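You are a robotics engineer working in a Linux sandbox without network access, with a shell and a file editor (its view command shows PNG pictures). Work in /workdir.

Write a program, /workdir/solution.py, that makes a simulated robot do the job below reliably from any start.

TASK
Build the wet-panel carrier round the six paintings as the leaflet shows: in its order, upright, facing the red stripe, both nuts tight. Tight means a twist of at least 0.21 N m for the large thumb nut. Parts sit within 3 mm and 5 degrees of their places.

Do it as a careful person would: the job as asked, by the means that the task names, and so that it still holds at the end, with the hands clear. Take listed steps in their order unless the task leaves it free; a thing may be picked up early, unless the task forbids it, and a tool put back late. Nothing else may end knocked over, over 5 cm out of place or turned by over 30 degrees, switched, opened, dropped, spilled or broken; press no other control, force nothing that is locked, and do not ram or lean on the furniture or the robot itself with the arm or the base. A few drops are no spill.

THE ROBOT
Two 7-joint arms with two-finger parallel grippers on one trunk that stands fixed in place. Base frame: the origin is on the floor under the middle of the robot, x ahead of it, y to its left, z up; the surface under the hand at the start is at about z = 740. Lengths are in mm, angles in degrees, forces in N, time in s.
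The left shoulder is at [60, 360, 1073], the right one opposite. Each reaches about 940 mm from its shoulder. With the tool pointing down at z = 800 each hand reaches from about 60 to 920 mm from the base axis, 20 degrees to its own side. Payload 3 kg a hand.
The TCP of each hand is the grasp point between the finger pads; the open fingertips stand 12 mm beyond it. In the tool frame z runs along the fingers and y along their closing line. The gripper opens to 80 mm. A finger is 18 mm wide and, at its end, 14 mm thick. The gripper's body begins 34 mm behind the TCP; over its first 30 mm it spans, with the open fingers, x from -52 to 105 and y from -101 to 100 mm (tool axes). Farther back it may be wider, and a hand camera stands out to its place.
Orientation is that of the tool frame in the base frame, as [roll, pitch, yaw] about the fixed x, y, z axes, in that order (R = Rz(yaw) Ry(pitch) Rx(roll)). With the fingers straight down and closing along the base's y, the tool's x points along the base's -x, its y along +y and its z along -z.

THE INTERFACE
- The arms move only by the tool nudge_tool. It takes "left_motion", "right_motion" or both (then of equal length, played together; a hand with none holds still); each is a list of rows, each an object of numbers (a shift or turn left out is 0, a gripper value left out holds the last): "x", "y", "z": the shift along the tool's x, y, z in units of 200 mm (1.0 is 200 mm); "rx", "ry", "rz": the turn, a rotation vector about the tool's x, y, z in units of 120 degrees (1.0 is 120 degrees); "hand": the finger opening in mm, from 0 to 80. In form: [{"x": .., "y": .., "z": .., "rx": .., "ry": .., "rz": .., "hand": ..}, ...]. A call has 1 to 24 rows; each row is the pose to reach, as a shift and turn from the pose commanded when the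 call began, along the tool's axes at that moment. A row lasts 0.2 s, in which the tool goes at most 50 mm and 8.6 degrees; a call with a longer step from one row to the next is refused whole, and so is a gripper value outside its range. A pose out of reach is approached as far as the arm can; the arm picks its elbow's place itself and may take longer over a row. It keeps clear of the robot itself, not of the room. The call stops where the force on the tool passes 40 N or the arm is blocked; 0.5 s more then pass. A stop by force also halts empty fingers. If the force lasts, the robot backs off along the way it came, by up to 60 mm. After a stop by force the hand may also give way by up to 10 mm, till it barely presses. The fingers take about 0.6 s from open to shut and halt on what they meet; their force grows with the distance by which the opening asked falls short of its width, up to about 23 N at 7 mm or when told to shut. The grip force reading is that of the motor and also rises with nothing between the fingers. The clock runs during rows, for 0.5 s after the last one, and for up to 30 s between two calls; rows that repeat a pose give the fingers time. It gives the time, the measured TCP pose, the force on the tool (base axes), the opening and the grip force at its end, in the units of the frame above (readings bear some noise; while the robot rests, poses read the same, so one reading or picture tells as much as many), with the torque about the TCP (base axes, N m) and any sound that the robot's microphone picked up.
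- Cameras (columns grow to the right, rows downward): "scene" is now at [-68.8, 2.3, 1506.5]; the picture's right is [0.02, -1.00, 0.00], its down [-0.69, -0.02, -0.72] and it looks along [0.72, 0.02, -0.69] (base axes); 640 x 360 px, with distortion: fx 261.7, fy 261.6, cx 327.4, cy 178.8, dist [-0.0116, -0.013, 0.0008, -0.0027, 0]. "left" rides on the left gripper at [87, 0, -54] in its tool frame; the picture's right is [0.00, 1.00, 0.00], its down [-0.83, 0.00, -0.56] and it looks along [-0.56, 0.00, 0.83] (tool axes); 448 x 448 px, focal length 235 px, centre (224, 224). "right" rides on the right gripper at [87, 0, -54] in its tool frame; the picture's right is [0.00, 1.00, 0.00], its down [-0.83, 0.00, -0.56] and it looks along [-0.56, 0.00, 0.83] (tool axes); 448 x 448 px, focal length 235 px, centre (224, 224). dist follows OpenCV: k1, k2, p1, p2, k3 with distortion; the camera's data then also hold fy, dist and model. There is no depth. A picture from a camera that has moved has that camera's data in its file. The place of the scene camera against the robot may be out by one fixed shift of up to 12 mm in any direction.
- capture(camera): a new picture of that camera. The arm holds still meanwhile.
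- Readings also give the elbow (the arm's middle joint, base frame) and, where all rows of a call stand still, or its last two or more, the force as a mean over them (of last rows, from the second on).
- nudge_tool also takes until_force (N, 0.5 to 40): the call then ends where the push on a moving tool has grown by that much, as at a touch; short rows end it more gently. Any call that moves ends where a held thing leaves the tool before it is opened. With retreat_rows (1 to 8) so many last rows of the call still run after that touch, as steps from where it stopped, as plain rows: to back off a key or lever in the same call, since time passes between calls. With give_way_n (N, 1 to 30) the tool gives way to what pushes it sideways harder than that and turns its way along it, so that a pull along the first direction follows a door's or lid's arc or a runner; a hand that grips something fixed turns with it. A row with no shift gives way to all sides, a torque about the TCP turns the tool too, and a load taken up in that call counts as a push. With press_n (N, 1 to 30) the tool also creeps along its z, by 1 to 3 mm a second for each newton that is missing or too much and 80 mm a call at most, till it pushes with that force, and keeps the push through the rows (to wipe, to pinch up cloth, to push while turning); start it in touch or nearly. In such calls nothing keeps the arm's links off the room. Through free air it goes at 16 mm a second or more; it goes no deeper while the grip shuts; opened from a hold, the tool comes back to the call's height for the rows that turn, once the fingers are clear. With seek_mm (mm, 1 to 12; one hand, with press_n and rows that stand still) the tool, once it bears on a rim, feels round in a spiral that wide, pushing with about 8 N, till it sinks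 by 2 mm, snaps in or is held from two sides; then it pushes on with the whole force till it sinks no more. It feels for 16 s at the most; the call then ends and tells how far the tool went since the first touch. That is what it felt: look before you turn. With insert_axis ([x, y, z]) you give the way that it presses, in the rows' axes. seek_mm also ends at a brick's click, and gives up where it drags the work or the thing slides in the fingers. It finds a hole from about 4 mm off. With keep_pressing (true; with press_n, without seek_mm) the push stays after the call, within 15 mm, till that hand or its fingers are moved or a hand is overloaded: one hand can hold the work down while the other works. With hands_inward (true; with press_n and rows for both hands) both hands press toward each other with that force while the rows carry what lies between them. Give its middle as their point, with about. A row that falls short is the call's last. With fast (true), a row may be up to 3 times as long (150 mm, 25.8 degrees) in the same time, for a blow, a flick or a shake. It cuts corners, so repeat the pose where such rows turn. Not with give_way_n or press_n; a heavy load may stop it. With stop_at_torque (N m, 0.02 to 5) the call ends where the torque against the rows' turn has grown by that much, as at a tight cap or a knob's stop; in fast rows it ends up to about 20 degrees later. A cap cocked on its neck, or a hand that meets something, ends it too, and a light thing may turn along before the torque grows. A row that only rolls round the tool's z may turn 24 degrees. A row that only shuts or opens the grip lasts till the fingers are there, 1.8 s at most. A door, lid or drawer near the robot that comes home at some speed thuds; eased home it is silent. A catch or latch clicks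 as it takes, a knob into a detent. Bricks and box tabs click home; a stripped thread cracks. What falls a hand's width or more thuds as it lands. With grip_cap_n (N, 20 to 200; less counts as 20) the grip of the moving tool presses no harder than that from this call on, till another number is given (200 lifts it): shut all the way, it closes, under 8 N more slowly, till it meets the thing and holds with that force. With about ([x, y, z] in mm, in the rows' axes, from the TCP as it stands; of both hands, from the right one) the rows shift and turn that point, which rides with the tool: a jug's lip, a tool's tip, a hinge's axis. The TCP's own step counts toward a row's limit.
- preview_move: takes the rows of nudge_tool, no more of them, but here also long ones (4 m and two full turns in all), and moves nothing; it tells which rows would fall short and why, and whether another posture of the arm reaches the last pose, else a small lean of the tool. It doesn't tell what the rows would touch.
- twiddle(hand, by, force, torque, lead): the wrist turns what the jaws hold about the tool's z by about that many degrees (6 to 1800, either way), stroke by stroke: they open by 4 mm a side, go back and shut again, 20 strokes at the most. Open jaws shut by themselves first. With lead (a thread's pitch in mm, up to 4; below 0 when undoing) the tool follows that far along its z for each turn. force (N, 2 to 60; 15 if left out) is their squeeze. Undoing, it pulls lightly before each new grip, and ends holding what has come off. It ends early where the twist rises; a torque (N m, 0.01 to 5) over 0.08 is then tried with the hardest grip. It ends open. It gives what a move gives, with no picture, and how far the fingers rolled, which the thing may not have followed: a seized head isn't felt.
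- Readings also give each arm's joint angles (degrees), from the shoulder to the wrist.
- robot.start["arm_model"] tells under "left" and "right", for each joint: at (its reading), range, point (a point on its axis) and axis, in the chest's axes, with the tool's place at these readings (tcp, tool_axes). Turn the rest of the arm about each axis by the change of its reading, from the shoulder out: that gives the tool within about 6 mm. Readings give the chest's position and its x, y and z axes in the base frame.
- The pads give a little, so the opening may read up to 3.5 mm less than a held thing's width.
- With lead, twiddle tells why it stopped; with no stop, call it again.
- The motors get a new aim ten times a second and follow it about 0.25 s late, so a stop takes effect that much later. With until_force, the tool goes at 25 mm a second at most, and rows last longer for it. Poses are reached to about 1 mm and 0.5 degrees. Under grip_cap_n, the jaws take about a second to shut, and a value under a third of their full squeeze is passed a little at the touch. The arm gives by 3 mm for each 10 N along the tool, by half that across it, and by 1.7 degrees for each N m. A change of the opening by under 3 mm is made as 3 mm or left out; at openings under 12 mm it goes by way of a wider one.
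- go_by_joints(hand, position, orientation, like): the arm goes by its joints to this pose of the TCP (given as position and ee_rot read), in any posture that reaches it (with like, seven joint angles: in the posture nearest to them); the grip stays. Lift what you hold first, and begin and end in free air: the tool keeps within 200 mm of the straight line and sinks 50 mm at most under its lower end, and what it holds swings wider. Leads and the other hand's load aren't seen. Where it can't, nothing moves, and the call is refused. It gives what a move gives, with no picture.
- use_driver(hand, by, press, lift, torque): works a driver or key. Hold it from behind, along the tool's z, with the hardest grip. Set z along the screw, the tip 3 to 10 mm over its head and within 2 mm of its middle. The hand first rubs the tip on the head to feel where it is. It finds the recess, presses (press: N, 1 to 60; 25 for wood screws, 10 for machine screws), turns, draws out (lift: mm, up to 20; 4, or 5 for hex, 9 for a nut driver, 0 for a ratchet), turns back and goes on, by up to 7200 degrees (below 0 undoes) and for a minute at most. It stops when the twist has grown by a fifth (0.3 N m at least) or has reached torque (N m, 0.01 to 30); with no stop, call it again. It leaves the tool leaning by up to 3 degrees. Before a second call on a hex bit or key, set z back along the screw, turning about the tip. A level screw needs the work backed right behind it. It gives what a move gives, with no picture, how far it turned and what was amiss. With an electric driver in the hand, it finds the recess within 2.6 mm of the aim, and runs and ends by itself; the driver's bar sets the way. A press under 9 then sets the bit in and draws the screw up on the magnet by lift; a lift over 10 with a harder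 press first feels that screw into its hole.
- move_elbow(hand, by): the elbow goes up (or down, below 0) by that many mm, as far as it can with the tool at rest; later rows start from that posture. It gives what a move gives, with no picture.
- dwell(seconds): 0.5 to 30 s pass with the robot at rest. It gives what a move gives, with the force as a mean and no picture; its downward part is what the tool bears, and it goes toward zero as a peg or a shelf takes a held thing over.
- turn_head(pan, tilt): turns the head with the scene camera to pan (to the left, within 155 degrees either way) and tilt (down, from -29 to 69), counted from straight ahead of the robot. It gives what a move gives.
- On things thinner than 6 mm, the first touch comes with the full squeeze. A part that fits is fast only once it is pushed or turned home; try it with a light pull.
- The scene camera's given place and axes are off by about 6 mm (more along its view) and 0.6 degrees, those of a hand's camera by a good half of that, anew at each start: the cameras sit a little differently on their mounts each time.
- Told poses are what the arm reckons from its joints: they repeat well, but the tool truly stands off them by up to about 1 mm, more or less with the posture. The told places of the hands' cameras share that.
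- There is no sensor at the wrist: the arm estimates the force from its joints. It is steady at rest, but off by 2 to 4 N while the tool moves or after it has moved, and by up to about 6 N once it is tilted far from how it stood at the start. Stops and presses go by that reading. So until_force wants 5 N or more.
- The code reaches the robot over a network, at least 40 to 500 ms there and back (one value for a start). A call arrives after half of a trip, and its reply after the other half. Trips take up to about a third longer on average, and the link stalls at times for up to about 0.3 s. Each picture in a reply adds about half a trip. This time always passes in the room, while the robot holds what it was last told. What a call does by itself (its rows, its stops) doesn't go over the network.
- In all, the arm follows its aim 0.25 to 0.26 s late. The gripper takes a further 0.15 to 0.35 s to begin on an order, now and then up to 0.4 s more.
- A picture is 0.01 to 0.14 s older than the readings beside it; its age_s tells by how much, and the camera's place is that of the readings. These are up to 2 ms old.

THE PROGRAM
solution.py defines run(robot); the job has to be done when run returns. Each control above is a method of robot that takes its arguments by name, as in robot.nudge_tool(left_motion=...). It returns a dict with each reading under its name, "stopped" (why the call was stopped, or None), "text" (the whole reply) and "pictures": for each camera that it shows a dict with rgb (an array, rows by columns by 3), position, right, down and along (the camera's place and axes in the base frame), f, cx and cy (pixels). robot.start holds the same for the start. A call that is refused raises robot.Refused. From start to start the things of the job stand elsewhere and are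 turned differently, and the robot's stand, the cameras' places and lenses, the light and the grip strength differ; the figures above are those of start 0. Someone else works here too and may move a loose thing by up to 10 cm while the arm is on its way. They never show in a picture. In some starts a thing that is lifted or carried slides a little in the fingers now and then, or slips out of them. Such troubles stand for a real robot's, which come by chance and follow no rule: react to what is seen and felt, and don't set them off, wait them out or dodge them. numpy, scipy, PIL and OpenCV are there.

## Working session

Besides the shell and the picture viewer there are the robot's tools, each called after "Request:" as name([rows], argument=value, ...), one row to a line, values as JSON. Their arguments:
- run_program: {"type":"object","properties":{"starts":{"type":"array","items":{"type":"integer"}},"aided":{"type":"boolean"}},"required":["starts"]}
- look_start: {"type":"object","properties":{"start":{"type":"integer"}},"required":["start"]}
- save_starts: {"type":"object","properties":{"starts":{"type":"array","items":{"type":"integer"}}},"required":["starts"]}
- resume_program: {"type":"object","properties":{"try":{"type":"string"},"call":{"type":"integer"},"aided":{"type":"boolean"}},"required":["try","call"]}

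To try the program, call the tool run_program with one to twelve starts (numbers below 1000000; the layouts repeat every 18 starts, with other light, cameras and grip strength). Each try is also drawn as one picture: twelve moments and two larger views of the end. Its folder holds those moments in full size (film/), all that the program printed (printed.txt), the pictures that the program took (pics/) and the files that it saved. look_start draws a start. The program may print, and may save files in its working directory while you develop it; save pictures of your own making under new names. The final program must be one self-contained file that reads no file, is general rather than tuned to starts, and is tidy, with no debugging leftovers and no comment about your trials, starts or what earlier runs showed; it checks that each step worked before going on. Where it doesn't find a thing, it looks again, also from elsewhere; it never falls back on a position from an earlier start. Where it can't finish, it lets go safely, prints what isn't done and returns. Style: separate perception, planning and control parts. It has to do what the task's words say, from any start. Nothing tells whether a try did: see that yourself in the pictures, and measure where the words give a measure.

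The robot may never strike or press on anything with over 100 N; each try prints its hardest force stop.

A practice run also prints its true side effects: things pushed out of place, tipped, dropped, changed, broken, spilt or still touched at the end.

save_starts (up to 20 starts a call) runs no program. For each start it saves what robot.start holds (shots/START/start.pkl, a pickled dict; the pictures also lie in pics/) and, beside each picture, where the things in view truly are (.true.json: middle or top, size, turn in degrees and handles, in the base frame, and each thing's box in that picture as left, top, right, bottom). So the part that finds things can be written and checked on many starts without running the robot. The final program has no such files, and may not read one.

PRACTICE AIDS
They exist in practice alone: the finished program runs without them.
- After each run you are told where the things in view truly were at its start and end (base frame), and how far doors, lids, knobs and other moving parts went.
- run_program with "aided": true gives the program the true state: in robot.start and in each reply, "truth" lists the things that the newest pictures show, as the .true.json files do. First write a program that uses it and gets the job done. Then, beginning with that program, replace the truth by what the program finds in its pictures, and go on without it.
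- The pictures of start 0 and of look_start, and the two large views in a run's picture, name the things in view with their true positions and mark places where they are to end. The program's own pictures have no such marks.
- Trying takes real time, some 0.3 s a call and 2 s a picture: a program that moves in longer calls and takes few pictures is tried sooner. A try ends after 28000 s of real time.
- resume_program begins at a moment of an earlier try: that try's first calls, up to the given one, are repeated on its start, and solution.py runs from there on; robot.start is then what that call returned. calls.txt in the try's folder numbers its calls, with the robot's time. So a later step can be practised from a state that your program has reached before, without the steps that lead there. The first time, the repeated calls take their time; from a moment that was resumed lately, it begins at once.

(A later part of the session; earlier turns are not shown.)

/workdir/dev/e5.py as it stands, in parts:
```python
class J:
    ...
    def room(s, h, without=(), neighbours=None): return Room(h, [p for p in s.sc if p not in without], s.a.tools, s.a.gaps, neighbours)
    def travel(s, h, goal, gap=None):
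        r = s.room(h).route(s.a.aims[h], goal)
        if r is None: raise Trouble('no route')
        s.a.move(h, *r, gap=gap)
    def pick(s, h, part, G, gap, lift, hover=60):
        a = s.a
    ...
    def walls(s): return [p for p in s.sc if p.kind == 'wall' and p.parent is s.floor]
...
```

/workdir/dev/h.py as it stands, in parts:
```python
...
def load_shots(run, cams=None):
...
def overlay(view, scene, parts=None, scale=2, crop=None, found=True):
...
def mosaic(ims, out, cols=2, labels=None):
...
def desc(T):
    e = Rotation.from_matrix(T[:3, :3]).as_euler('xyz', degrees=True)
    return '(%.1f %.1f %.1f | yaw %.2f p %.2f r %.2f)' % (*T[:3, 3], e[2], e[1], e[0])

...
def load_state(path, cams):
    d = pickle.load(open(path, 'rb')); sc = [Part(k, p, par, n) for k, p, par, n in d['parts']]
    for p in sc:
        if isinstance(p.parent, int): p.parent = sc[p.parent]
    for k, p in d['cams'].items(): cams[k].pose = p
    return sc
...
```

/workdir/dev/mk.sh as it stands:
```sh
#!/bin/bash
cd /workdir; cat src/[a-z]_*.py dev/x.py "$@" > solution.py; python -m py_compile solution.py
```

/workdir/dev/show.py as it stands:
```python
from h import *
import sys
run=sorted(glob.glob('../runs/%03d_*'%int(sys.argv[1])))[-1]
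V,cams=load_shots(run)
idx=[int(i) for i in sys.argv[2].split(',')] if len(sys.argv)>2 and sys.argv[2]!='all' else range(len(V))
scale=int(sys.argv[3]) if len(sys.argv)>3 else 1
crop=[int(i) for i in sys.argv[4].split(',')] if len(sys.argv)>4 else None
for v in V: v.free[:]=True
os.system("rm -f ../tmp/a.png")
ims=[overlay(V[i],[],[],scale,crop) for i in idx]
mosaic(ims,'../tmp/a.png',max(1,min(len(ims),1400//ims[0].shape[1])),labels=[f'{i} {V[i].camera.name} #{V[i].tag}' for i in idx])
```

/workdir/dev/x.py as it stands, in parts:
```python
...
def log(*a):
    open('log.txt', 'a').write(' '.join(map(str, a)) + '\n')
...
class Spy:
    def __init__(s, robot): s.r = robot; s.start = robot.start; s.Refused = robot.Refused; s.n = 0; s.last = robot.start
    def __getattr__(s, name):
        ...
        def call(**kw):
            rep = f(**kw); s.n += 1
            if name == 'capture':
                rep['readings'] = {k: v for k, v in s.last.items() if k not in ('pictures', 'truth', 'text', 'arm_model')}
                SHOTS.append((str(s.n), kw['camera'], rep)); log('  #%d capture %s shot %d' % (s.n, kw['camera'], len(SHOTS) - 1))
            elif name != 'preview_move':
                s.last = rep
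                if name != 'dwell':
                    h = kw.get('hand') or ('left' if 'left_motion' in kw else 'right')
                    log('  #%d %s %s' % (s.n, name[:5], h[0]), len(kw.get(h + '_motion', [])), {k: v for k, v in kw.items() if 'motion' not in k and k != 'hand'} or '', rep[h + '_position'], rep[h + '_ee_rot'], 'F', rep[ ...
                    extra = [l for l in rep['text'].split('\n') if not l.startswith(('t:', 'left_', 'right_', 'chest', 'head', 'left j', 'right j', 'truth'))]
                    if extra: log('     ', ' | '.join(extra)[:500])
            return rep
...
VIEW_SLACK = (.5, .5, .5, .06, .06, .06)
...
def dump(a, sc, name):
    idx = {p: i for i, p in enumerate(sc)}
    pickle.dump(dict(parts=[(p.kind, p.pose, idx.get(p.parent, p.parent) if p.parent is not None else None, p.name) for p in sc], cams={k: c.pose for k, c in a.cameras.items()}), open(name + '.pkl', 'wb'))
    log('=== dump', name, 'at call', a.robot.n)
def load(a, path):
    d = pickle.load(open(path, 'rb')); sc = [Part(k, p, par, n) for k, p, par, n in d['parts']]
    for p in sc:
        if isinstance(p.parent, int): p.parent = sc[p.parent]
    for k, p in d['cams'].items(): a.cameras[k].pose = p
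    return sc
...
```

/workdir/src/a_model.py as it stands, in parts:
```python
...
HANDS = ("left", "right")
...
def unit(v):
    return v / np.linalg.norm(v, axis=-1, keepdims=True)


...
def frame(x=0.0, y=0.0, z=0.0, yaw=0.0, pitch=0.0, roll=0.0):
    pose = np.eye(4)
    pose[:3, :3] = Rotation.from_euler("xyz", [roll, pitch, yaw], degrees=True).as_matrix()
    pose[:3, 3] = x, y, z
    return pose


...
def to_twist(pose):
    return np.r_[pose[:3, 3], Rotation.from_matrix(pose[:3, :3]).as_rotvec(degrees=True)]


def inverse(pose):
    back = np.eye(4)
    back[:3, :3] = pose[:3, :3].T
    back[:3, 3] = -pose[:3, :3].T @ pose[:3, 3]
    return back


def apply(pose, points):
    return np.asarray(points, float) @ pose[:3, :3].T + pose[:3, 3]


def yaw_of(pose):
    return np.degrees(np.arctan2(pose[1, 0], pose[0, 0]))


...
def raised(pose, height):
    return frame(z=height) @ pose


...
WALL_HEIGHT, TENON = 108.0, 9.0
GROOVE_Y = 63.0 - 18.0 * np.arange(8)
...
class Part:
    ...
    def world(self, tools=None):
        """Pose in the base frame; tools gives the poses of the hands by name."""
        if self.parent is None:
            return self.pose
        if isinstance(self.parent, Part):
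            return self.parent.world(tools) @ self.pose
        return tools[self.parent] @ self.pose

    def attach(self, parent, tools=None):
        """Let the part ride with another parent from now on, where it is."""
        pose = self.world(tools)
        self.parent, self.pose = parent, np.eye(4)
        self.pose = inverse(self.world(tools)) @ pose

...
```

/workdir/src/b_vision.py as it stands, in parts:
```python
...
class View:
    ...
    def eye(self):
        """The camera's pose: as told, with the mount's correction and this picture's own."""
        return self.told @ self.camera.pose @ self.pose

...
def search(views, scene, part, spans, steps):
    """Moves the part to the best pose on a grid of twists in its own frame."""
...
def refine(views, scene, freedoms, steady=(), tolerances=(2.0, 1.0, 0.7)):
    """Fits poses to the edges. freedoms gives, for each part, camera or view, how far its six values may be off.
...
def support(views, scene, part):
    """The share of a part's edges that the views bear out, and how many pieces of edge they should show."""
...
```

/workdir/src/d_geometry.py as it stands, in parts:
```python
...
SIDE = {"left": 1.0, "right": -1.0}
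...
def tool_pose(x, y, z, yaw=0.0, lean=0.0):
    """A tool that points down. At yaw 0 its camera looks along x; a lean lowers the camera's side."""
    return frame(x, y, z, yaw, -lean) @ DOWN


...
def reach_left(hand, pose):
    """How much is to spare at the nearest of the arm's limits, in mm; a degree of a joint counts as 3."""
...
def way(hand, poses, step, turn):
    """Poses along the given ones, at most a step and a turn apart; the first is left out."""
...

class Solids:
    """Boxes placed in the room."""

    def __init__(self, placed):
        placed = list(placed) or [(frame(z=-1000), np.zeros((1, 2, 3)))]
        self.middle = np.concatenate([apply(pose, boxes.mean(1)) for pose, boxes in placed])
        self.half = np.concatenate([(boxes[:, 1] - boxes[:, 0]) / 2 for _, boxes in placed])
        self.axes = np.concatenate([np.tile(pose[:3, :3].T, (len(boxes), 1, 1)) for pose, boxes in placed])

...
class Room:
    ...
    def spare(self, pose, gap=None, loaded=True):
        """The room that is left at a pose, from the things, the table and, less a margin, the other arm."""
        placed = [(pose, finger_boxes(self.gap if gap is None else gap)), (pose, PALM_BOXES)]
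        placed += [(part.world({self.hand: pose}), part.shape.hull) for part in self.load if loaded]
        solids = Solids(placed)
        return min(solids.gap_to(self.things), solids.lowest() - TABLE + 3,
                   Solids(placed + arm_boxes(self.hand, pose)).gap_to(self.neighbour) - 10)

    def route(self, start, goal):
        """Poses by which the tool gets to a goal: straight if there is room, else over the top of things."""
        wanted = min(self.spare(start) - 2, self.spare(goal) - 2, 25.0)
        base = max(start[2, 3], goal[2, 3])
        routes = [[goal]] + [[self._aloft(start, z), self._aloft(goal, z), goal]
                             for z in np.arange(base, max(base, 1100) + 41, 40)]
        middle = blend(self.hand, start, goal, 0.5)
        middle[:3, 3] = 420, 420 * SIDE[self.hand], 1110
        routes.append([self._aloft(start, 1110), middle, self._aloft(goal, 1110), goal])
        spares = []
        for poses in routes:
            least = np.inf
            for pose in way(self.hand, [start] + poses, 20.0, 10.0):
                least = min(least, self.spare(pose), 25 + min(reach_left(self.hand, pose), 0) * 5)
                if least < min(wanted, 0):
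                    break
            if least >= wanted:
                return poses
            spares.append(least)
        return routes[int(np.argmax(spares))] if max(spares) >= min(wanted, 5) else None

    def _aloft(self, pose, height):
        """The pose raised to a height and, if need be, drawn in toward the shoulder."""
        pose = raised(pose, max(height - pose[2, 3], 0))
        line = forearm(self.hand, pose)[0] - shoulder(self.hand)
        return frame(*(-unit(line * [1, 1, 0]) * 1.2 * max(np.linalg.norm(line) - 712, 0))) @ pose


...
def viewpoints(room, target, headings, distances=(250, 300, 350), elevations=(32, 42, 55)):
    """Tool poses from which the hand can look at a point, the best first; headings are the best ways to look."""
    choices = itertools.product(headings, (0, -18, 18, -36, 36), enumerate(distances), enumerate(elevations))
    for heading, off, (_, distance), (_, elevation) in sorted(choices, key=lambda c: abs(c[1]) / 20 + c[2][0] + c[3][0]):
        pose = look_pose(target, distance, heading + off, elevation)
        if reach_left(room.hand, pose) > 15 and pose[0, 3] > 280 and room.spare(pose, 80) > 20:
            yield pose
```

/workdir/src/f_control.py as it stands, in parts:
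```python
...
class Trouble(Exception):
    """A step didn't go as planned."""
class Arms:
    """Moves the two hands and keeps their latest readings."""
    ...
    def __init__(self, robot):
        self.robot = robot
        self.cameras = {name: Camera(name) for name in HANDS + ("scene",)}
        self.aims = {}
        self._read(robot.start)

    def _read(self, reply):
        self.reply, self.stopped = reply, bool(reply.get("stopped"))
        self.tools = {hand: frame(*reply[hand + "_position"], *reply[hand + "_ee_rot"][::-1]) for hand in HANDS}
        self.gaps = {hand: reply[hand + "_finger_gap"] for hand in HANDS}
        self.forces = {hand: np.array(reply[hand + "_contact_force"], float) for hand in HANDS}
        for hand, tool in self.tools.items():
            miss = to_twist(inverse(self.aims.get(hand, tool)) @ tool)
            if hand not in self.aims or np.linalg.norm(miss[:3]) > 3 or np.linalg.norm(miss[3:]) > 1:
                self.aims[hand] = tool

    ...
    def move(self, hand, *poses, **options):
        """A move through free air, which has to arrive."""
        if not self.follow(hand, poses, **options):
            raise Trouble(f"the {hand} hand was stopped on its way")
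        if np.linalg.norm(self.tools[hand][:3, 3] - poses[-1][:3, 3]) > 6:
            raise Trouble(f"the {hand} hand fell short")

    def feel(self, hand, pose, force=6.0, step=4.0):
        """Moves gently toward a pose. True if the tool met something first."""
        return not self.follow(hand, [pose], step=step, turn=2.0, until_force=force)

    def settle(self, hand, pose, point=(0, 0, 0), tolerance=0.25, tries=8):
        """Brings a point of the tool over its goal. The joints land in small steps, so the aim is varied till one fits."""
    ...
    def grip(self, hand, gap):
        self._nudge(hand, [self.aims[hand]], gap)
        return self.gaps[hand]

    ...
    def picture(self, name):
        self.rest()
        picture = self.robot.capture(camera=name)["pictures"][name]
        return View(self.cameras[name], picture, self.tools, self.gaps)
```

```bash
cd /workdir; python - <<'E'
s=open('src/d_geometry.py').read()
a=s.index('class Solids')
s=s[:a]+'''class Linkage:
    """The joints of one arm."""

    def __init__(self, model, chest):
        self.at, self.limits = np.array(model["at"]), np.array(model["range"])
        self.points, self.axes = apply(chest, model["point"]), unit(np.array(model["axis"]) @ chest[:3, :3].T)
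        tool = np.eye(4)
        tool[:3, :3], tool[:3, 3] = Rotation.from_matrix(np.transpose(model["tool_axes"])).as_matrix(), model["tcp"]
        self.tool = chest @ tool

    def forward(self, angles):
        """The tool's pose at these joint angles, and its shift and turn for a degree of each joint."""
        turns = Rotation.from_rotvec(self.axes * (angles - self.at)[:, None], degrees=True).as_matrix()
        chain, points, axes = np.eye(4), [], []
        for turn, point, axis in zip(turns, self.points, self.axes):
            points.append(apply(chain, point))
            axes.append(chain[:3, :3] @ axis)
            chain = chain @ np.r_[np.c_[turn, point - turn @ point], [[0, 0, 0, 1]]]
        pose = chain @ self.tool
        return pose, np.c_[np.radians(np.cross(axes, pose[:3, 3] - np.array(points))), axes].T

    def easy_posture(self, hand, pose):
        """The joint angles for a pose with the elbow straight above the line from shoulder to wrist."""
        angles, moved = np.array([0.0, 10, 0, 115, 0, 55, 0]), [0, 1, 3, 4, 5, 6]
        for goal in way(hand, [self.forward(angles)[0], pose], 150.0, 25.0) + [pose] * 4:
            now, rates = self.forward(angles)
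            miss = np.r_[goal[:3, 3] - now[:3, 3], to_twist(goal @ inverse(now))[3:]]
            rates = rates[:, moved]
            angles[moved] += np.linalg.solve(rates.T @ rates + 0.01 * np.eye(6), rates.T @ miss)
        return np.clip(angles, *self.limits.T)


'''+s[a:]
a=s.index('    def route(self'); b=s.index('    def _aloft')
s=s[:a]+'''    def clear(self, poses, wanted):
        return all(self.spare(pose) >= wanted for pose in poses)

    def routes(self, start, goal, linkage, angles):
        """Ways to a goal over the top of things, the lowest first: a rise, a swing and a descent.

        Each is given as the two poses aloft and the joint angles to swing to, or None for a straight swing.
        """
        near = min(self.spare(start) - 2, self.spare(goal) - 2, 15.0)
        for margin, by_joints in ((35.0, True), (25.0, False), (12.0, True), (5.0, False)):
            for height in np.arange(min(start[2, 3], goal[2, 3]), 1200, 40):
                first, last = self._aloft(start, height), self._aloft(goal, height)
                posture = linkage.easy_posture(self.hand, last) if by_joints else None
                if by_joints:
                    shares = np.linspace(0, 1, int(np.abs(posture - angles).max() / 4) + 3)
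                    leaving = angles + linkage.easy_posture(self.hand, first) - linkage.easy_posture(self.hand, start)
                    swing = [linkage.forward(leaving + share * (posture - leaving))[0] for share in shares]
                else:
                    swing = way(self.hand, [first, last], 25.0, 10.0)
                ends = way(self.hand, [start, first], 15.0, 10.0) + way(self.hand, [goal, last], 15.0, 10.0)
                if self.clear(swing, margin) and self.clear(ends, min(near, margin)):
                    yield first, last, posture
                    break

'''+s[b:]
open('src/d_geometry.py','w').write(s)

s=open('src/f_control.py').read()
s=s.replace('''        self.aims = {}
''','''        chest = np.eye(4)
        chest[:3, :3], chest[:3, 3] = np.transpose(robot.start["chest axes"]), robot.start["chest position"]
        self.linkages = {hand: Linkage(robot.start["arm_model"][hand], chest) for hand in HANDS}
        self.aims = {}
''')
s=s.replace('''        self.forces = {''','''        self.angles = {hand: np.array(reply[hand + "_joint angles"], float) for hand in HANDS}
        self.forces = {''')
s=s.replace('''    def feel(self''','''    def swing(self, hand, pose, posture):
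        """A move by the joints. False if the robot refuses it."""
        angles = Rotation.from_matrix(pose[:3, :3]).as_euler("xyz", degrees=True)
        try:
            reply = self.robot.go_by_joints(hand=hand, position=pose[:3, 3].tolist(), orientation=angles.tolist(),
                                            like=posture.tolist())
        except self.robot.Refused:
            return False
        self.aims[hand] = pose
        self._read(reply)
        if self.stopped:
            raise Trouble(f"the {hand} hand was stopped on its way")
        return True

    def travel(self, room, goal, gap=None):
        """Takes a hand to a pose anywhere in its reach."""
        hand = room.hand
        if np.abs(to_twist(inverse(self.aims[hand]) @ goal) / [8, 8, 8, 1, 1, 1]).max() < 12:
            if room.clear(way(hand, [self.aims[hand], goal], 15.0, 10.0), min(room.spare(goal) - 2, 15)):
                return self.move(hand, goal, gap=gap)
        for first, last, posture in room.routes(self.aims[hand], goal, self.linkages[hand], self.angles[hand]):
            if np.abs(first - self.aims[hand]).max() > 2:
                self.move(hand, first)
            if posture is None:
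                self.move(hand, last)
            if posture is None or self.swing(hand, last, posture):
                return self.move(hand, goal, gap=gap)
        raise Trouble(f"the {hand} hand has no clear way")

    def feel(self''')
open('src/f_control.py','w').write(s)
s=open('dev/e5.py').read()
s=s.replace('''        r = s.room(h).route(s.a.aims[h], goal)
        if r is None: raise Trouble('no route')
        s.a.move(h, *r, gap=gap)
''','''        t = time.time(); s.a.travel(s.room(h), goal, gap)
''')
open('dev/e5.py','w').write(s)
s=open('dev/x.py').read()
s=s.replace("{k: v for k, v in kw.items() if 'motion' not in k and k != 'hand'} or ''","{k: (np.round(v) if k == 'like' else v) for k, v in kw.items() if 'motion' not in k and k not in ('hand', 'position', 'orientation')} or ''")
s=s.replace("'M', rep[h + '_moment'], 'gap', rep[h + '_finger_gap'], rep['stopped'] or '')","'M', rep[h + '_moment'], 'gap', rep[h + '_finger_gap'], 'q', np.round(rep[h + '_joint angles']).astype(int), 't', rep['t'], rep['stopped'] or '')")
s=s.replace("            rep = f(**kw); s.n += 1\n","""            s.n += 1
            try: rep = f(**kw)
            except s.Refused as e: log('  #%d REFUSED' % s.n, name, e); raise
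""")
s=s.replace("""s.start = robot.start; s.Refused""","""s.start = robot.start; s.start.setdefault('arm_model', pickle.load(open('/workdir/shots/3/start.pkl', 'rb'))['arm_model']); s.Refused""")
open('dev/x.py','w').write(s)
E
cd dev; cat > t10.py <<'E'
from h import *
import time
S=pickle.load(open('../shots/3/start.pkl','rb')); chest=frame(0,0,1073)
for h in HANDS:
  L=Linkage(S['arm_model'][h],chest); s=SIDE[h]
  for p in (tool_pose(600,0,1000,0),tool_pose(330,620*s,1100),tool_pose(550,400*s,860,-167*s),tool_pose(550,300*s,772,90*s,-50),tool_pose(400,-100*s,1000,-20*s,25),tool_pose(790,200*s,900,90)):
    t=time.time(); q=L.easy_posture(h,p); print(h,q,to_twist(inverse(p)@L.forward(q)[0]),round(reach_left(h,p)),round(time.time()-t,3))
E
python t10.py; cd ..; dev/mk.sh dev/e5.py dev/e6.py
```

```text
left [ 33.68  21.11   0.   100.5    0.    58.39  33.69] [ 0.  0.  0.  0. -0. -0.] 142 0.003
left [-43.92 -32.13   0.   145.63   0.    66.51 -43.91] [ 0. -0.  0. -0. -0.  0.] 140 0.003
left [  -4.67   12.15    0.    139.22   -0.     28.63 -171.66] [-0.  0.  0.  0.  0. -0.] 100 0.005
left [ -6.02  32.6    0.   126.42  68.17  55.16  25.72] [ 0.  0.  0.  0. -0.  0.] 152 0.004
left [ 54.35   2.46   0.   133.   -31.64  27.05  60.54] [-0.  0. -0.  0.  0.  0.] 108 0.003
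left [ 12.36  46.62   0.    73.77   0.    59.62 102.36] [-0.  0.  0.  0.  0.  0.] 38 0.003
right [ 33.69  21.11   0.   100.52   0.    58.38  33.69] [ 0. -0.  0. -0. -0.  0.] 142 0.003
right [-43.93 -32.13   0.   145.64   0.    66.5  -43.93] [ 0.  0.  0.  0. -0. -0.] 140 0.003
right [  -4.67   12.18    0.    139.2     0.     28.63 -171.67] [-0. -0.  0. -0.  0.  0.] 100 0.005
right [ -6.01  32.6    0.   126.41  68.17  55.16  25.72] [ 0. -0.  0. -0. -0. -0.] 152 0.004
right [ 54.35   2.46   0.   133.01 -31.65  27.04  60.55] [-0. -0. -0. -0.  0. -0.] 108 0.003
right [ 12.36  46.63   0.    73.76   0.    59.62 -77.64] [ 0.  0.  0.  0. -0.  0.] 59 0.003
```

Request:
resume_program(try="015_start3", call=62, aided=true)

```text
start 3: the program ran to its end; ended at 135 s after 28 calls; force stops 0; side effects: pc guard0 is still touched; picture: runs/017_start3/film.png
truly, at the start (base frame, mm): carrier floor middle [631.0, 11.0, 816.0], turned 9.0 degrees; grooved end wall middle [589.0, 406.0, 805.0], turned -77.0 degrees; plywood guard middle [553.0, 224.0, 763.0], turned -81.0 degrees; grooved end wall middle [513.0, -439.0, 805.0], turned 66.0 degrees; plywood guard middle [567.0, -238.0, 763.0], turned -81.0 degrees; landscape painting middle [666.0, -222.0, 795.0], turned -81.0 degrees; landscape painting middle [593.0, 230.0, 795.0], turned -81.0 degrees; landscape painting middle [725.0, -213.0, 795.0], turned -81.0 degrees; landscape painting middle [712.0, 248.0, 795.0], turned -81.0 degrees; landscape painting middle [607.0, -232.0, 795.0], turned -81.0 degrees; landscape painting middle [652.0, 239.0, 795.0], turned -81.0 degrees; clamping bar middle [433.0, -4.0, 746.0], turned -92.0 degrees; carrying handle middle [471.0, 300.0, 767.0],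 turned 88.0 degrees; large thumb nut middle [508.0, -143.0, 747.0], turned 0.0 degrees; large thumb nut middle [629.0, -510.0, 747.0], turned 38.0 degrees; slotted drying block middle [633.0, 236.0, 750.0], turned -81.0 degrees
truly, at the end (base frame, mm): carrier floor middle [631.0, 11.0, 816.0], turned 9.0 degrees; grooved end wall middle [708.0, 23.0, 804.0], turned -171.0 degrees; plywood guard middle [553.0, 222.0, 882.0], turned -81.0 degrees; grooved end wall middle [554.0, -1.0, 804.0], turned 9.0 degrees; plywood guard middle [567.0, -238.0, 763.0], turned -81.0 degrees; landscape painting middle [666.0, -222.0, 795.0], turned -81.0 degrees; landscape painting middle [593.0, 230.0, 795.0], turned -81.0 degrees; landscape painting middle [725.0, -213.0, 795.0], turned -81.0 degrees; landscape painting middle [711.0, 248.0, 795.0], turned -81.0 degrees; landscape painting middle [607.0, -232.0, 795.0], turned -81.0 degrees; landscape painting middle [652.0, 239.0, 795.0], turned -81.0 degrees; clamping bar middle [433.0, -4.0, 746.0], turned -92.0 degrees; carrying handle middle [472.0, 297.0, 767.0], turned 88.0 degrees; large thumb nut middle [508.0, -143.0, 747.0], turned 0.0 degrees; large thumb nut middle [629.0, -510.0, 747.0], turned 38.0 degrees; slotted drying block middle [632.0, 236.0, 750.0], turned -81.0 degrees
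```

```bash
cd /workdir; d=$(ls -d runs/* | tail -1); echo $d; cat $d/log.txt | sed 's/np.float64//g' | cut -c1-250 | tail -44; tail -1 $d/calls.txt; cd dev; python show.py 17
```

```text
runs/017_start3
  #1 nudge r 6  [558.5, -30.1, 1160.7] [179.9, 0.1, -81.2] F [-0.9, 0.3, -2.1] M [0.23, -0.2, 0.0] gap 30.0 q [144 -32 -93  96 -32  84 -44] t 100.4 
  #2 go_by r 0 {'like': array([33., 23.,  0., 73.,  2., 88., 24.])} [613.4, 7.5, 1161.3] [179.8, -4.2, -171.0] F [-1.5, 2.0, 0.2] M [0.01, -0.12, -0.07] gap 30.0 q [33 23  0 73  2 88 24] t 104.3 
  #3 nudge r 5  [613.5, 7.5, 964.3] [179.8, -4.3, -171.0] F [-0.9, 0.1, -1.0] M [0.27, -0.06, -0.11] gap 79.6 q [33 28  0 94  2 62 23] t 105.9 
  #5 capture right shot 0
  #6 go_by r 0 {'like': array([ 40.,  39.,   0.,  76., -21.,  78., -52.])} [627.5, 32.9, 963.2] [-179.9, -24.2, -81.0] F [-1.4, 0.2, -1.3] M [0.23, -0.09, -0.16] gap 79.6 q [ 39  39   2  76 -22  78 -52] t 109.7 
  #7 nudge r 1  [627.5, 32.7, 963.3] [-179.9, -24.2, -81.2] F [-1.3, 0.3, -1.2] M [0.24, -0.08, -0.16] gap 79.6 q [ 39  39   2  76 -22  78 -51] t 110.5 
  #9 capture right shot 1
  #10 go_by r 0 {'like': array([ 22.,  21.,   0., 105.,  20.,  52., -89.])} [646.0, -81.8, 983.2] [180.0, 16.0, -81.1] F [-1.3, 2.7, -0.2] M [0.12, 0.04, -0.14] gap 79.6 q [ 21  21   1 105  20  52 -89] t 113.5 
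  #11 nudge r 1  [645.9, -81.5, 983.0] [180.0, 15.9, -81.1] F [-1.2, 2.6, -0.1] M [0.11, 0.05, -0.12] gap 79.6 q [ 22  21   1 105  20  52 -88] t 114.3 
  #13 capture right shot 2
(77.93 0.34 15.11 | yaw 179.78 p 0.05 r -0.10) [0.17 0.14 0.21 0.08 0.1  0.08]
(-78.05 0.43 14.89 | yaw -0.24 p 0.04 r 0.12) [0.14 0.19 0.21 0.11 0.07 0.07]
  #14 go_by r 0 {'like': array([-44., -32.,   0., 146.,   0.,  67., -44.])} [330.0, -620.3, 1100.4] [-179.9, -0.1, 179.8] F [-0.8, 0.2, -1.2] M [0.23, -0.03, -0.04] gap 79.6 q [-42 -32  -2 146  -1  67 -43] t 118.4 
  #15 nudge r 1  [330.0, -620.3, 1100.5] [-179.9, -0.2, 179.9] F [-1.0, 0.0, -1.2] M [0.27, -0.05, -0.06] gap 79.6 q [-42 -32  -2 146  -1  67 -43] t 119.2 
=== dump s3 at call 15
35 [(64, -9.1), (66, -7.2), (68, -7.2), (70, -7.2), (72, -7.2)] 111.55470353993485
40 [(64, -10.5), (66, -10.5), (68, -10.5), (70, -10.5), (72, -10.5)] 120.82603958532161
45 [(64, -13.8), (66, -13.8), (68, -13.8), (70, -13.8), (72, -13.8)] 128.7710820837229
50 [(64, -17.2), (66, -17.2), (68, -17.2), (70, -17.2), (72, -17.2)] 135.3852369773436
55 [(64, -20.7), (66, -20.7), (68, -20.7), (70, -20.7), (72, -20.7)] 140.7040726444941
60 [(64, -24.2), (66, -24.2), (68, -24.2), (70, -24.2), (72, -24.2)] 144.78924710011353
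  #16 go_by l 0 {'like': array([-10.,  13.,   0., 137.,  66.,  57.,  37.])} [536.6, 329.7, 883.9] [-179.9, -50.1, -81.1] F [-1.1, 2.4, 1.4] M [-0.1, -0.16, 0.03] gap 30.0 q [ -9  13  -1 137  67  57  36] t 122.2 
  #17 nudge l 2  [536.6, 330.2, 804.4] [-179.8, -50.2, -81.3] F [-0.8, -0.1, 1.4] M [0.05, -0.29, 0.13] gap 19.9 q [-10  25   0 133  72  54  27] t 123.2 
  #19 capture left shot 3
pick guard (552.47 223.18 745.00 | yaw -81.15 p 0.00 r 0.00) [ 0.9  32.62] room -17.232154576156145
  #20 nudge l 1  [539.0, 308.9, 786.1] [-179.9, -50.1, -81.1] F [-0.4, 0.8, -0.1] M [0.02, -0.18, -0.06] gap 19.9 q [ -8  28   2 132  76  52  25] t 126.0 
  #21 nudge l 6 {'until_force': 9} [541.2, 302.0, 781.1] [179.3, -49.8, -80.7] F [-1.1, 0.6, 1.9] M [0.12, -0.4, -0.02] gap 19.9 q [ -8  29   2 132  76  51  26] t 127.5 stopped in row 5 (left hand): the force on the tool changed by as much as was ask
      stopped in row 5 (left hand): the force on the tool changed by as much as was asked; the commanded pose now lies on the row's line, as far along as the tool got
MET something
  #22 nudge l 1  [540.4, 302.1, 781.3] [179.7, -49.8, -81.0] F [-1.4, 0.7, 1.9] M [0.14, -0.36, 0.0] gap 3.1 q [ -8  29   2 132  76  51  26] t 128.7 
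  #23 nudge l 5 {'until_force': 12} [540.6, 301.0, 800.8] [180.0, -49.9, -81.2] F [-1.2, -0.4, -2.4] M [-0.18, -0.38, -0.1] gap 3.1 q [ -8  26   2 133  75  51  27] t 131.1 
  #25 capture left shot 4
  #26 nudge l 3  [540.0, 301.3, 900.5] [179.9, -49.8, -81.1] F [-0.4, -0.3, -1.6] M [0.02, -0.17, 0.02] gap 3.1 q [ -7  10   1 138  68  56  40] t 133.6 
  #28 capture left shot 5
=== dump s4 at call 28
90 134.7 s capture
```

View /workdir/tmp/a.png

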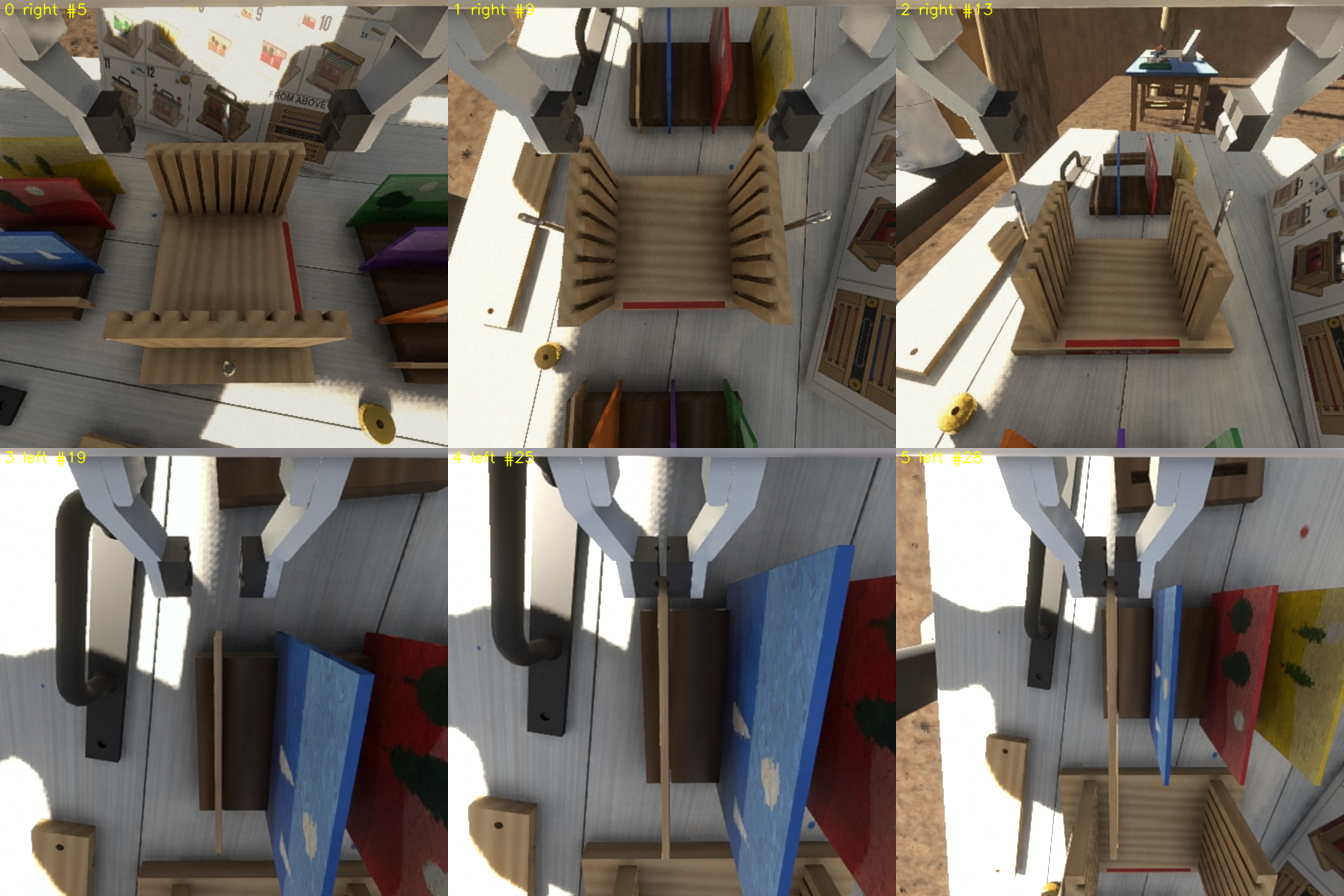

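```bash
cd /workdir; cat >> dev/e5.py <<'E'
    def watch(s, o, target, headings, poses):
        room = s.room(o, neighbours=poses)
        p = next(viewpoints(room, target, headings)); s.travel(o, p, 80)
    def groove(s, k):
        """frame of groove k's mouth, from the fitted walls"""
        ends = sorted((apply(w.pose, (2, GROOVE_Y[k] * np.sign(w.pose[0, 0]), WALL_HEIGHT)) for w in s.walls()), key=lambda p: p[0])
        d = ends[1] - ends[0]
        return s.floor.pose @ frame(*((ends[0] + ends[1]) / 2), np.degrees(np.arctan2(d[1], d[0])))
    def fit(s, part, hands, do_search=False):
        V = [s.a.picture(h) for h in hands]
        if do_search: search(V, s.sc, part, (6, 0, 8, 0, 8, 0), (1, 1, 1, 1, .7, 1))
        fr = {part: (3, .4, 3, .7, 3, .7), s.floor: (1.5, 1.5, 0, 0, 0, .7), **{w: (.3, .3, .1, .1, .3, .2) for w in s.walls()}, **{v: VIEW_SLACK for v in V}}
        err = refine(V, s.sc, fr, tolerances=(2.5, 1.5, 1, .7))
        log('fit', desc(part.pose), err[part], np.round(support(V, s.sc, part), 2), 'floor', desc(s.floor.pose), [np.round(support(V, s.sc, w), 2) for w in s.walls()], [to_twist(v.pose)[:3] for v in V])
        return V
E
cat > dev/e7.py <<'E'
def test(robot):
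    a = Arms(robot); sc = load(a, '/workdir/runs/017_start3/s4.pkl'); j = J(a, sc)
    g = [p for p in sc if p.parent == 'left'][0]; h, o = 'left', 'right'
    flip = None
    for f in (0, 180):
        t = j.groove(7) @ frame(0, 9, 0, f) @ inverse(g.pose); log(f, reach_left(h, t), j.room(h).spare(raised(t, 10)))
    flip = frame(yaw=max((0, 180), key=lambda f: reach_left(h, j.groove(7) @ frame(0, 9, 0, f) @ inverse(g.pose))))
    goal = lambda up, dx=0, dy=0: j.groove(7) @ frame(dx, dy, up) @ flip @ inverse(g.pose)
    j.watch(o, j.groove(7)[:3, 3], [yaw_of(j.floor.pose) + 90, yaw_of(j.floor.pose) - 90], [goal(10), goal(0)])
    j.travel(h, goal(15, 0, 9)); j.fit(g, [h, o], True)
    a.move(h, goal(4, 0, 9)); a.feel(h, goal(-1, 0, 9), 6, 1.5)
    a.grip(h, 13); g.attach(j.floor, a.tools); g.pose = inverse(j.floor.pose) @ j.groove(7) @ frame(0, 9, 0) @ flip
    a.picture(o)
    G = frame(yaw=180) @ tool_pose(0, 0, 33, 0, -20)
    a.move(h, g.world() @ G, step=15, turn=4); a.picture(o)
    a.grip(h, 0); g.attach(h, a.tools); a.move(h, raised(a.aims[h], 6), goal(6), step=10)
    j.fit(g, [h, o], True); dump(a, sc, 's5')
    rel = lambda: desc(inverse(j.groove(7) @ flip) @ g.world(a.tools))
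    for dx, dy in ((0, 0), (.6, 0), (-.6, 0), (1.2, 0), (-1.2, 0), (0, 1), (0, -1), (1.8, 0), (-1.8, 0)):
        a.settle(h, goal(2, dx, dy), apply(g.pose, (0, 0, 0)), 0.25, 6); log('TRY', dx, dy, rel())
        met = a.feel(h, raised(a.aims[h], -8), 8, 1.5); before = g.pose.copy()
        j.fit(g, [o], True); log('  RESULT', met, rel(), a.forces[h], 'moved', to_twist(inverse(before) @ g.pose))
        a.move(h, raised(a.aims[h], 16), step=8); a.move(h, goal(5))
E
dev/mk.sh dev/e5.py dev/e7.py
```

```text
(no output)
```

Request:
resume_program(try="017_start3", call=90, aided=true)

```text
start 3: the program ran to its end; ended at 243 s after 113 calls; force stops 0; side effects: pc guard0 is still touched; picture: runs/018_start3/film.png
truly, at the start (base frame, mm): carrier floor middle [631.0, 11.0, 816.0], turned 9.0 degrees; grooved end wall middle [589.0, 406.0, 805.0], turned -77.0 degrees; plywood guard middle [553.0, 224.0, 763.0], turned -81.0 degrees; grooved end wall middle [513.0, -439.0, 805.0], turned 66.0 degrees; plywood guard middle [567.0, -238.0, 763.0], turned -81.0 degrees; landscape painting middle [666.0, -222.0, 795.0], turned -81.0 degrees; landscape painting middle [593.0, 230.0, 795.0], turned -81.0 degrees; landscape painting middle [725.0, -213.0, 795.0], turned -81.0 degrees; landscape painting middle [712.0, 248.0, 795.0], turned -81.0 degrees; landscape painting middle [607.0, -232.0, 795.0], turned -81.0 degrees; landscape painting middle [652.0, 239.0, 795.0], turned -81.0 degrees; clamping bar middle [433.0, -4.0, 746.0], turned -92.0 degrees; carrying handle middle [471.0, 300.0, 767.0], turned 88.0 degrees; large thumb nut middle [508.0, -143.0, 747.0], turned 0.0 degrees; large thumb nut middle [629.0, -510.0, 747.0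], turned 38.0 degrees; slotted drying block middle [633.0, 236.0, 750.0], turned -81.0 degrees
truly, at the end (base frame, mm): carrier floor middle [631.0, 11.0, 816.0], turned 9.0 degrees; grooved end wall middle [708.0, 23.0, 804.0], turned -171.0 degrees; plywood guard middle [613.0, -55.0, 886.0], turned 9.0 degrees; grooved end wall middle [554.0, -1.0, 804.0], turned 9.0 degrees; plywood guard middle [567.0, -238.0, 763.0], turned -81.0 degrees; landscape painting middle [666.0, -222.0, 795.0], turned -81.0 degrees; landscape painting middle [593.0, 230.0, 795.0], turned -81.0 degrees; landscape painting middle [725.0, -213.0, 795.0], turned -81.0 degrees; landscape painting middle [711.0, 248.0, 795.0], turned -81.0 degrees; landscape painting middle [607.0, -232.0, 795.0], turned -81.0 degrees; landscape painting middle [652.0, 239.0, 795.0], turned -81.0 degrees; clamping bar middle [433.0, -4.0, 746.0], turned -92.0 degrees; carrying handle middle [472.0, 297.0, 767.0], turned 88.0 degrees; large thumb nut middle [508.0, -143.0, 747.0], turned 0.0 degrees; large thumb nut middle [629.0, -510.0, 747.0], turned 38.0 degrees; slotted drying block middle [646.0, -225.0, 750.0], turned -81.0 degrees
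```

```bash
cd /workdir; d=$(ls -d runs/* | tail -1); echo $d; grep -v '^  #' $d/log.txt | sed 's/np.float64//g; s/array//g' | cut -c1-250 | tail -44; tail -1 $d/calls.txt; cd dev; python show.py 18 0,1,2,3,4,5
```

```text
runs/018_start3
0 122.2489605784601 9.86258728563439
180 -107.95026059308452 9.862587285634412
fit (24.02 0.13 83.74 | yaw 0.01 p -49.88 r -179.73) [0.43 0.29 0.25 0.34 0.27 0.14] [ 0.84 47.45] floor (630.85 10.65 740.00 | yaw 9.01 p 0.00 r 0.00) [([  0.87, 251.62]), ([ 0.71, 89.62])] [([-0.3 ,  0.35,  0.78]), ([-0.12, -0.16,  0.04])]
fit (-11.47 -0.03 30.60 | yaw -0.17 p -20.00 r -179.36) [0.41 0.29 0.28 0.29 0.28 0.21] [ 0.82 34.88] floor (631.38 10.99 740.00 | yaw 8.96 p 0.00 r 0.00) [([  0.65, 106.2 ]), ([  0.84, 163.23])] [([-0.45,  0.2 ,  0.86]), ([-0.33,  0.  , -0.1 ])]
=== dump s5 at call 24
TRY 0 0 (0.09 -0.10 2.91 | yaw 0.17 p 0.10 r -0.26)
fit (-11.68 -0.00 30.59 | yaw -0.17 p -20.54 r -179.30) [0.7  0.38 0.79 0.67 0.92 0.68] [ 0.86 14.69] floor (631.14 11.06 740.00 | yaw 8.89 p 0.00 r 0.00) [([ 0.73, 50.41]), ([ 0.76, 37.98])] [([-0.03, -0.01,  0.05])]
  RESULT False (0.45 -0.21 -5.07 | yaw 0.23 p 0.64 r -0.21) [ 0.3 -0.5  0.6] moved [-0.2  -0.03 -0.06  0.06  0.54 -0.01]
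TRY 0.6 0 (0.71 -0.01 2.22 | yaw -0.06 p -0.16 r 0.08)
fit (-7.85 -0.03 32.29 | yaw -0.14 p -20.09 r -179.31) [0.81 0.4  1.1  0.68 1.2  0.69] [ 0.68 13.97] floor (631.13 11.08 740.00 | yaw 8.88 p 0.00 r 0.00) [([ 0.76, 49.58]), ([ 0.79, 40.17])] [([-0.02, -0.01, -0.01])]
  RESULT False (4.56 -0.14 -6.43 | yaw -0.05 p -0.61 r 0.07) [-1.8 -0.5  0.2] moved [ 4.18  0.01 -0.25 -0.   -0.45 -0.01]
TRY -0.6 0 (-0.48 -0.05 2.53 | yaw -0.01 p -0.11 r 0.17)
fit (-4.68 -0.05 34.29 | yaw -0.20 p -23.01 r -179.25) [1.01 0.4  0.54 0.68 0.62 0.69] [ 0.85 14.34] floor (631.02 10.88 740.00 | yaw 8.91 p 0.00 r 0.00) [([ 0.75, 49.82]), ([ 0.68, 39.16])] [([-0.03, -0.11,  0.08])]
  RESULT False (2.92 -0.58 -3.56 | yaw -0.21 p 3.52 r 0.12) [-0.5 -0.9  4.4] moved [ 3.67  0.   -0.79  0.04  2.92  0.02]
TRY 1.2 0 (0.92 -0.29 3.62 | yaw -0.05 p 0.12 r 0.03)
fit (-2.62 -0.05 35.56 | yaw -0.24 p -24.35 r -179.23) [1.34 0.4  0.51 0.68 0.54 0.69] [ 0.89 15.35] floor (631.17 11.12 740.00 | yaw 8.92 p 0.00 r 0.00) [([ 0.75, 48.29]), ([ 0.78, 37.46])] [([ 0.03, -0.01, -0.01])]
  RESULT False (3.27 -1.24 -1.46 | yaw -0.09 p 1.95 r -0.06) [-0.5  1.7  3.4] moved [ 2.4  -0.01 -0.36  0.    1.33  0.01]
TRY -1.2 0 (-1.01 0.59 3.68 | yaw 0.07 p 0.25 r -0.15)
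fit (1.60 -0.09 38.25 | yaw -0.28 p -25.98 r -179.20) [1.27 0.4  0.51 0.68 0.53 0.69] [ 0.86 17.64] floor (631.19 11.01 740.00 | yaw 8.93 p 0.00 r 0.00) [([ 0.79, 48.92]), ([ 0.74, 36.9 ])] [([-0.  ,  0.02, -0.01])]
  RESULT False (3.41 -0.24 -2.53 | yaw -0.03 p 2.48 r -0.32) [-0.7 -0.4  4.1] moved [ 4.95  0.01 -0.72  0.01  1.63  0.01]
TRY 0 1 (0.27 1.07 2.62 | yaw 0.03 p -0.32 r 0.23)
      stopped in row 6 (left hand): the force on the tool changed by as much as was asked; the commanded pose now lies on the row's line, as far along as the tool got
fit (2.54 -0.10 39.35 | yaw -0.25 p -26.83 r -179.23) [0.73 0.4  0.5  0.68 0.54 0.68] [ 0.83 19.58] floor (631.21 11.05 740.00 | yaw 8.91 p 0.00 r 0.00) [([ 0.8, 49.6]), ([ 0.77, 41.51])] [([-0.02, -0.  ,  0.  ])]
  RESULT True (0.16 0.90 -0.07 | yaw 0.12 p 0.83 r 0.12) [-1.7  0.5 -0.8] moved [ 1.33 -0.   -0.58 -0.02  0.86 -0.03]
TRY 0 -1 (0.32 -1.03 2.93 | yaw 0.18 p 0.23 r 0.03)
      stopped in row 6 (left hand): the force on the tool changed by as much as was asked; the commanded pose now lies on the row's line, as far along as the tool got
fit (1.20 -0.09 39.12 | yaw -0.23 p -27.59 r -179.30) [0.69 0.4  0.51 0.68 0.53 0.68] [ 0.84 18.59] floor (631.15 11.00 740.00 | yaw 8.91 p 0.00 r 0.00) [([ 0.78, 49.65]), ([ 0.71, 38.96])] [([-0.02,  0.02,  0.01])]
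  RESULT True (-0.89 -1.56 -0.40 | yaw 0.15 p 1.09 r -0.03) [-1.5 -0.4  0.4] moved [-1.3  -0.01 -0.39 -0.05  0.76 -0.04]
TRY 1.8 0 (2.64 0.17 3.23 | yaw 0.06 p 0.09 r -0.20)
      stopped in row 6 (left hand): the force on the tool changed by as much as was asked; the commanded pose now lies on the row's line, as far along as the tool got
fit (2.52 -0.12 40.74 | yaw -0.29 p -28.86 r -179.21) [0.84 0.4  0.51 0.69 0.56 0.69] [ 0.8  18.65] floor (631.18 10.96 740.00 | yaw 8.90 p 0.00 r 0.00) [([ 0.72, 47.61]), ([ 0.76, 38.7 ])] [([ 0.  , -0.02, -0.01])]
  RESULT True (4.67 0.29 -0.37 | yaw 0.19 p 1.26 r 0.12) [-1.4  0.8 -0.2] moved [ 1.92  0.02 -0.83  0.06  1.26  0.04]
TRY -1.8 0 (-1.46 -0.07 2.43 | yaw -0.36 p -0.34 r 0.04)
      stopped in row 6 (left hand): the force on the tool changed by as much as was asked; the commanded pose now lies on the row's line, as far along as the tool got
fit (6.81 -0.16 44.05 | yaw -0.34 p -29.94 r -179.16) [0.98 0.39 0.49 0.67 0.56 0.69] [ 0.78 19.59] floor (631.18 10.99 740.00 | yaw 8.90 p 0.00 r 0.00) [([ 0.72, 49.51]), ([ 0.77, 42.23])] [([-0.02, -0.02,  0.  ])]
  RESULT True (3.38 -0.08 -0.82 | yaw -0.20 p 1.24 r -0.11) [-0.4 -1.6 -0.1] moved [ 5.35  0.   -0.83  0.03  1.08  0.03]
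203 243.0 s nudge_tool
```

View /workdir/tmp/a.png

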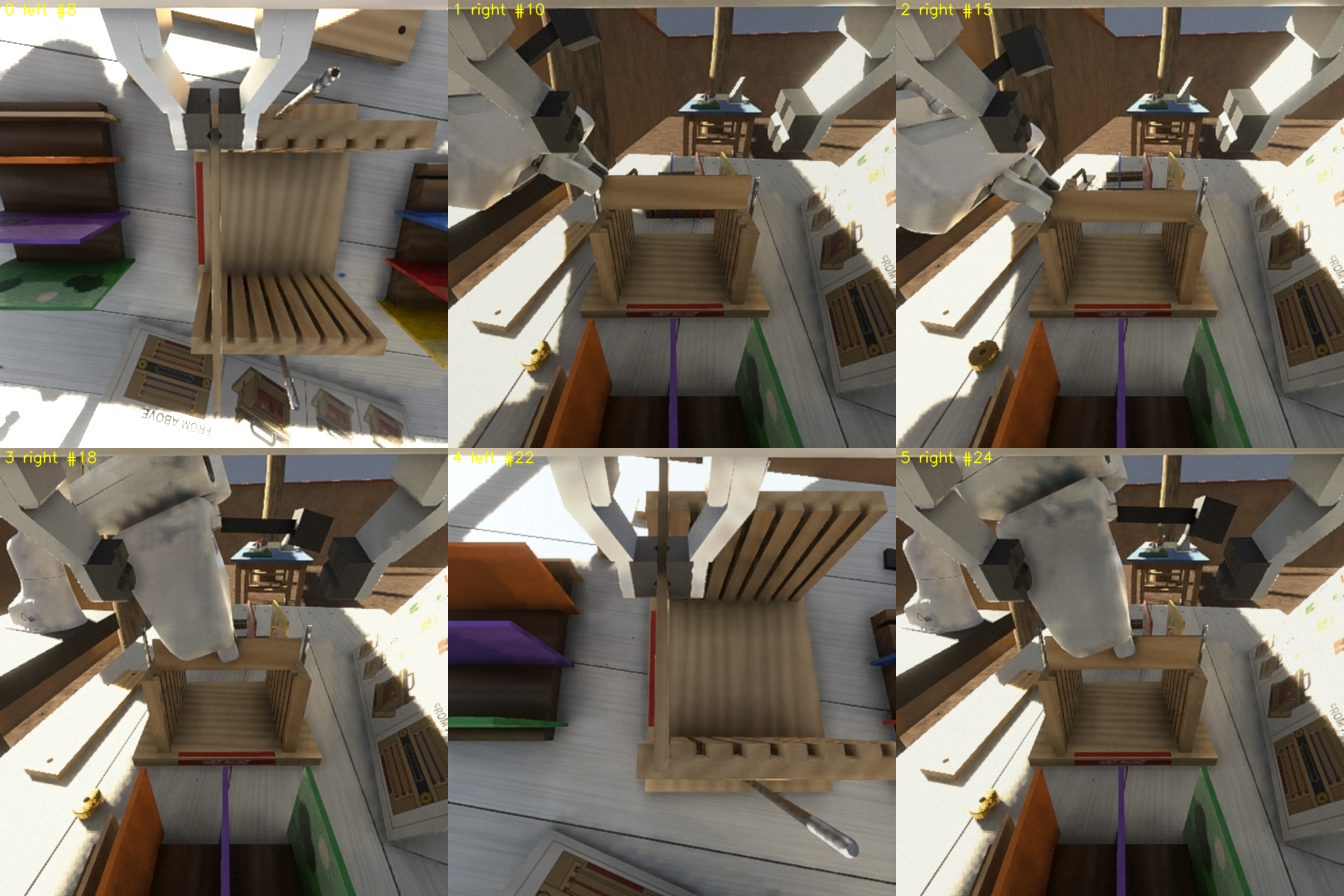

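```bash
cd /workdir/dev; cat > t11.py <<'E'
from h import *
V,cams=load_shots('../runs/018_start3'); sc=load_state('../runs/018_start3/s5.pkl',cams)
g=[p for p in sc if p.parent=='left'][0]
ims=[overlay(V[5],sc,[],7,(130,160,330,250)),overlay(V[5],sc,[g],7,(130,160,330,250)),overlay(V[7],sc,[g],7,(130,160,330,250))]
mosaic(ims,'../tmp/a.png',1)
E
python t11.py
```

```text
(no output)
```

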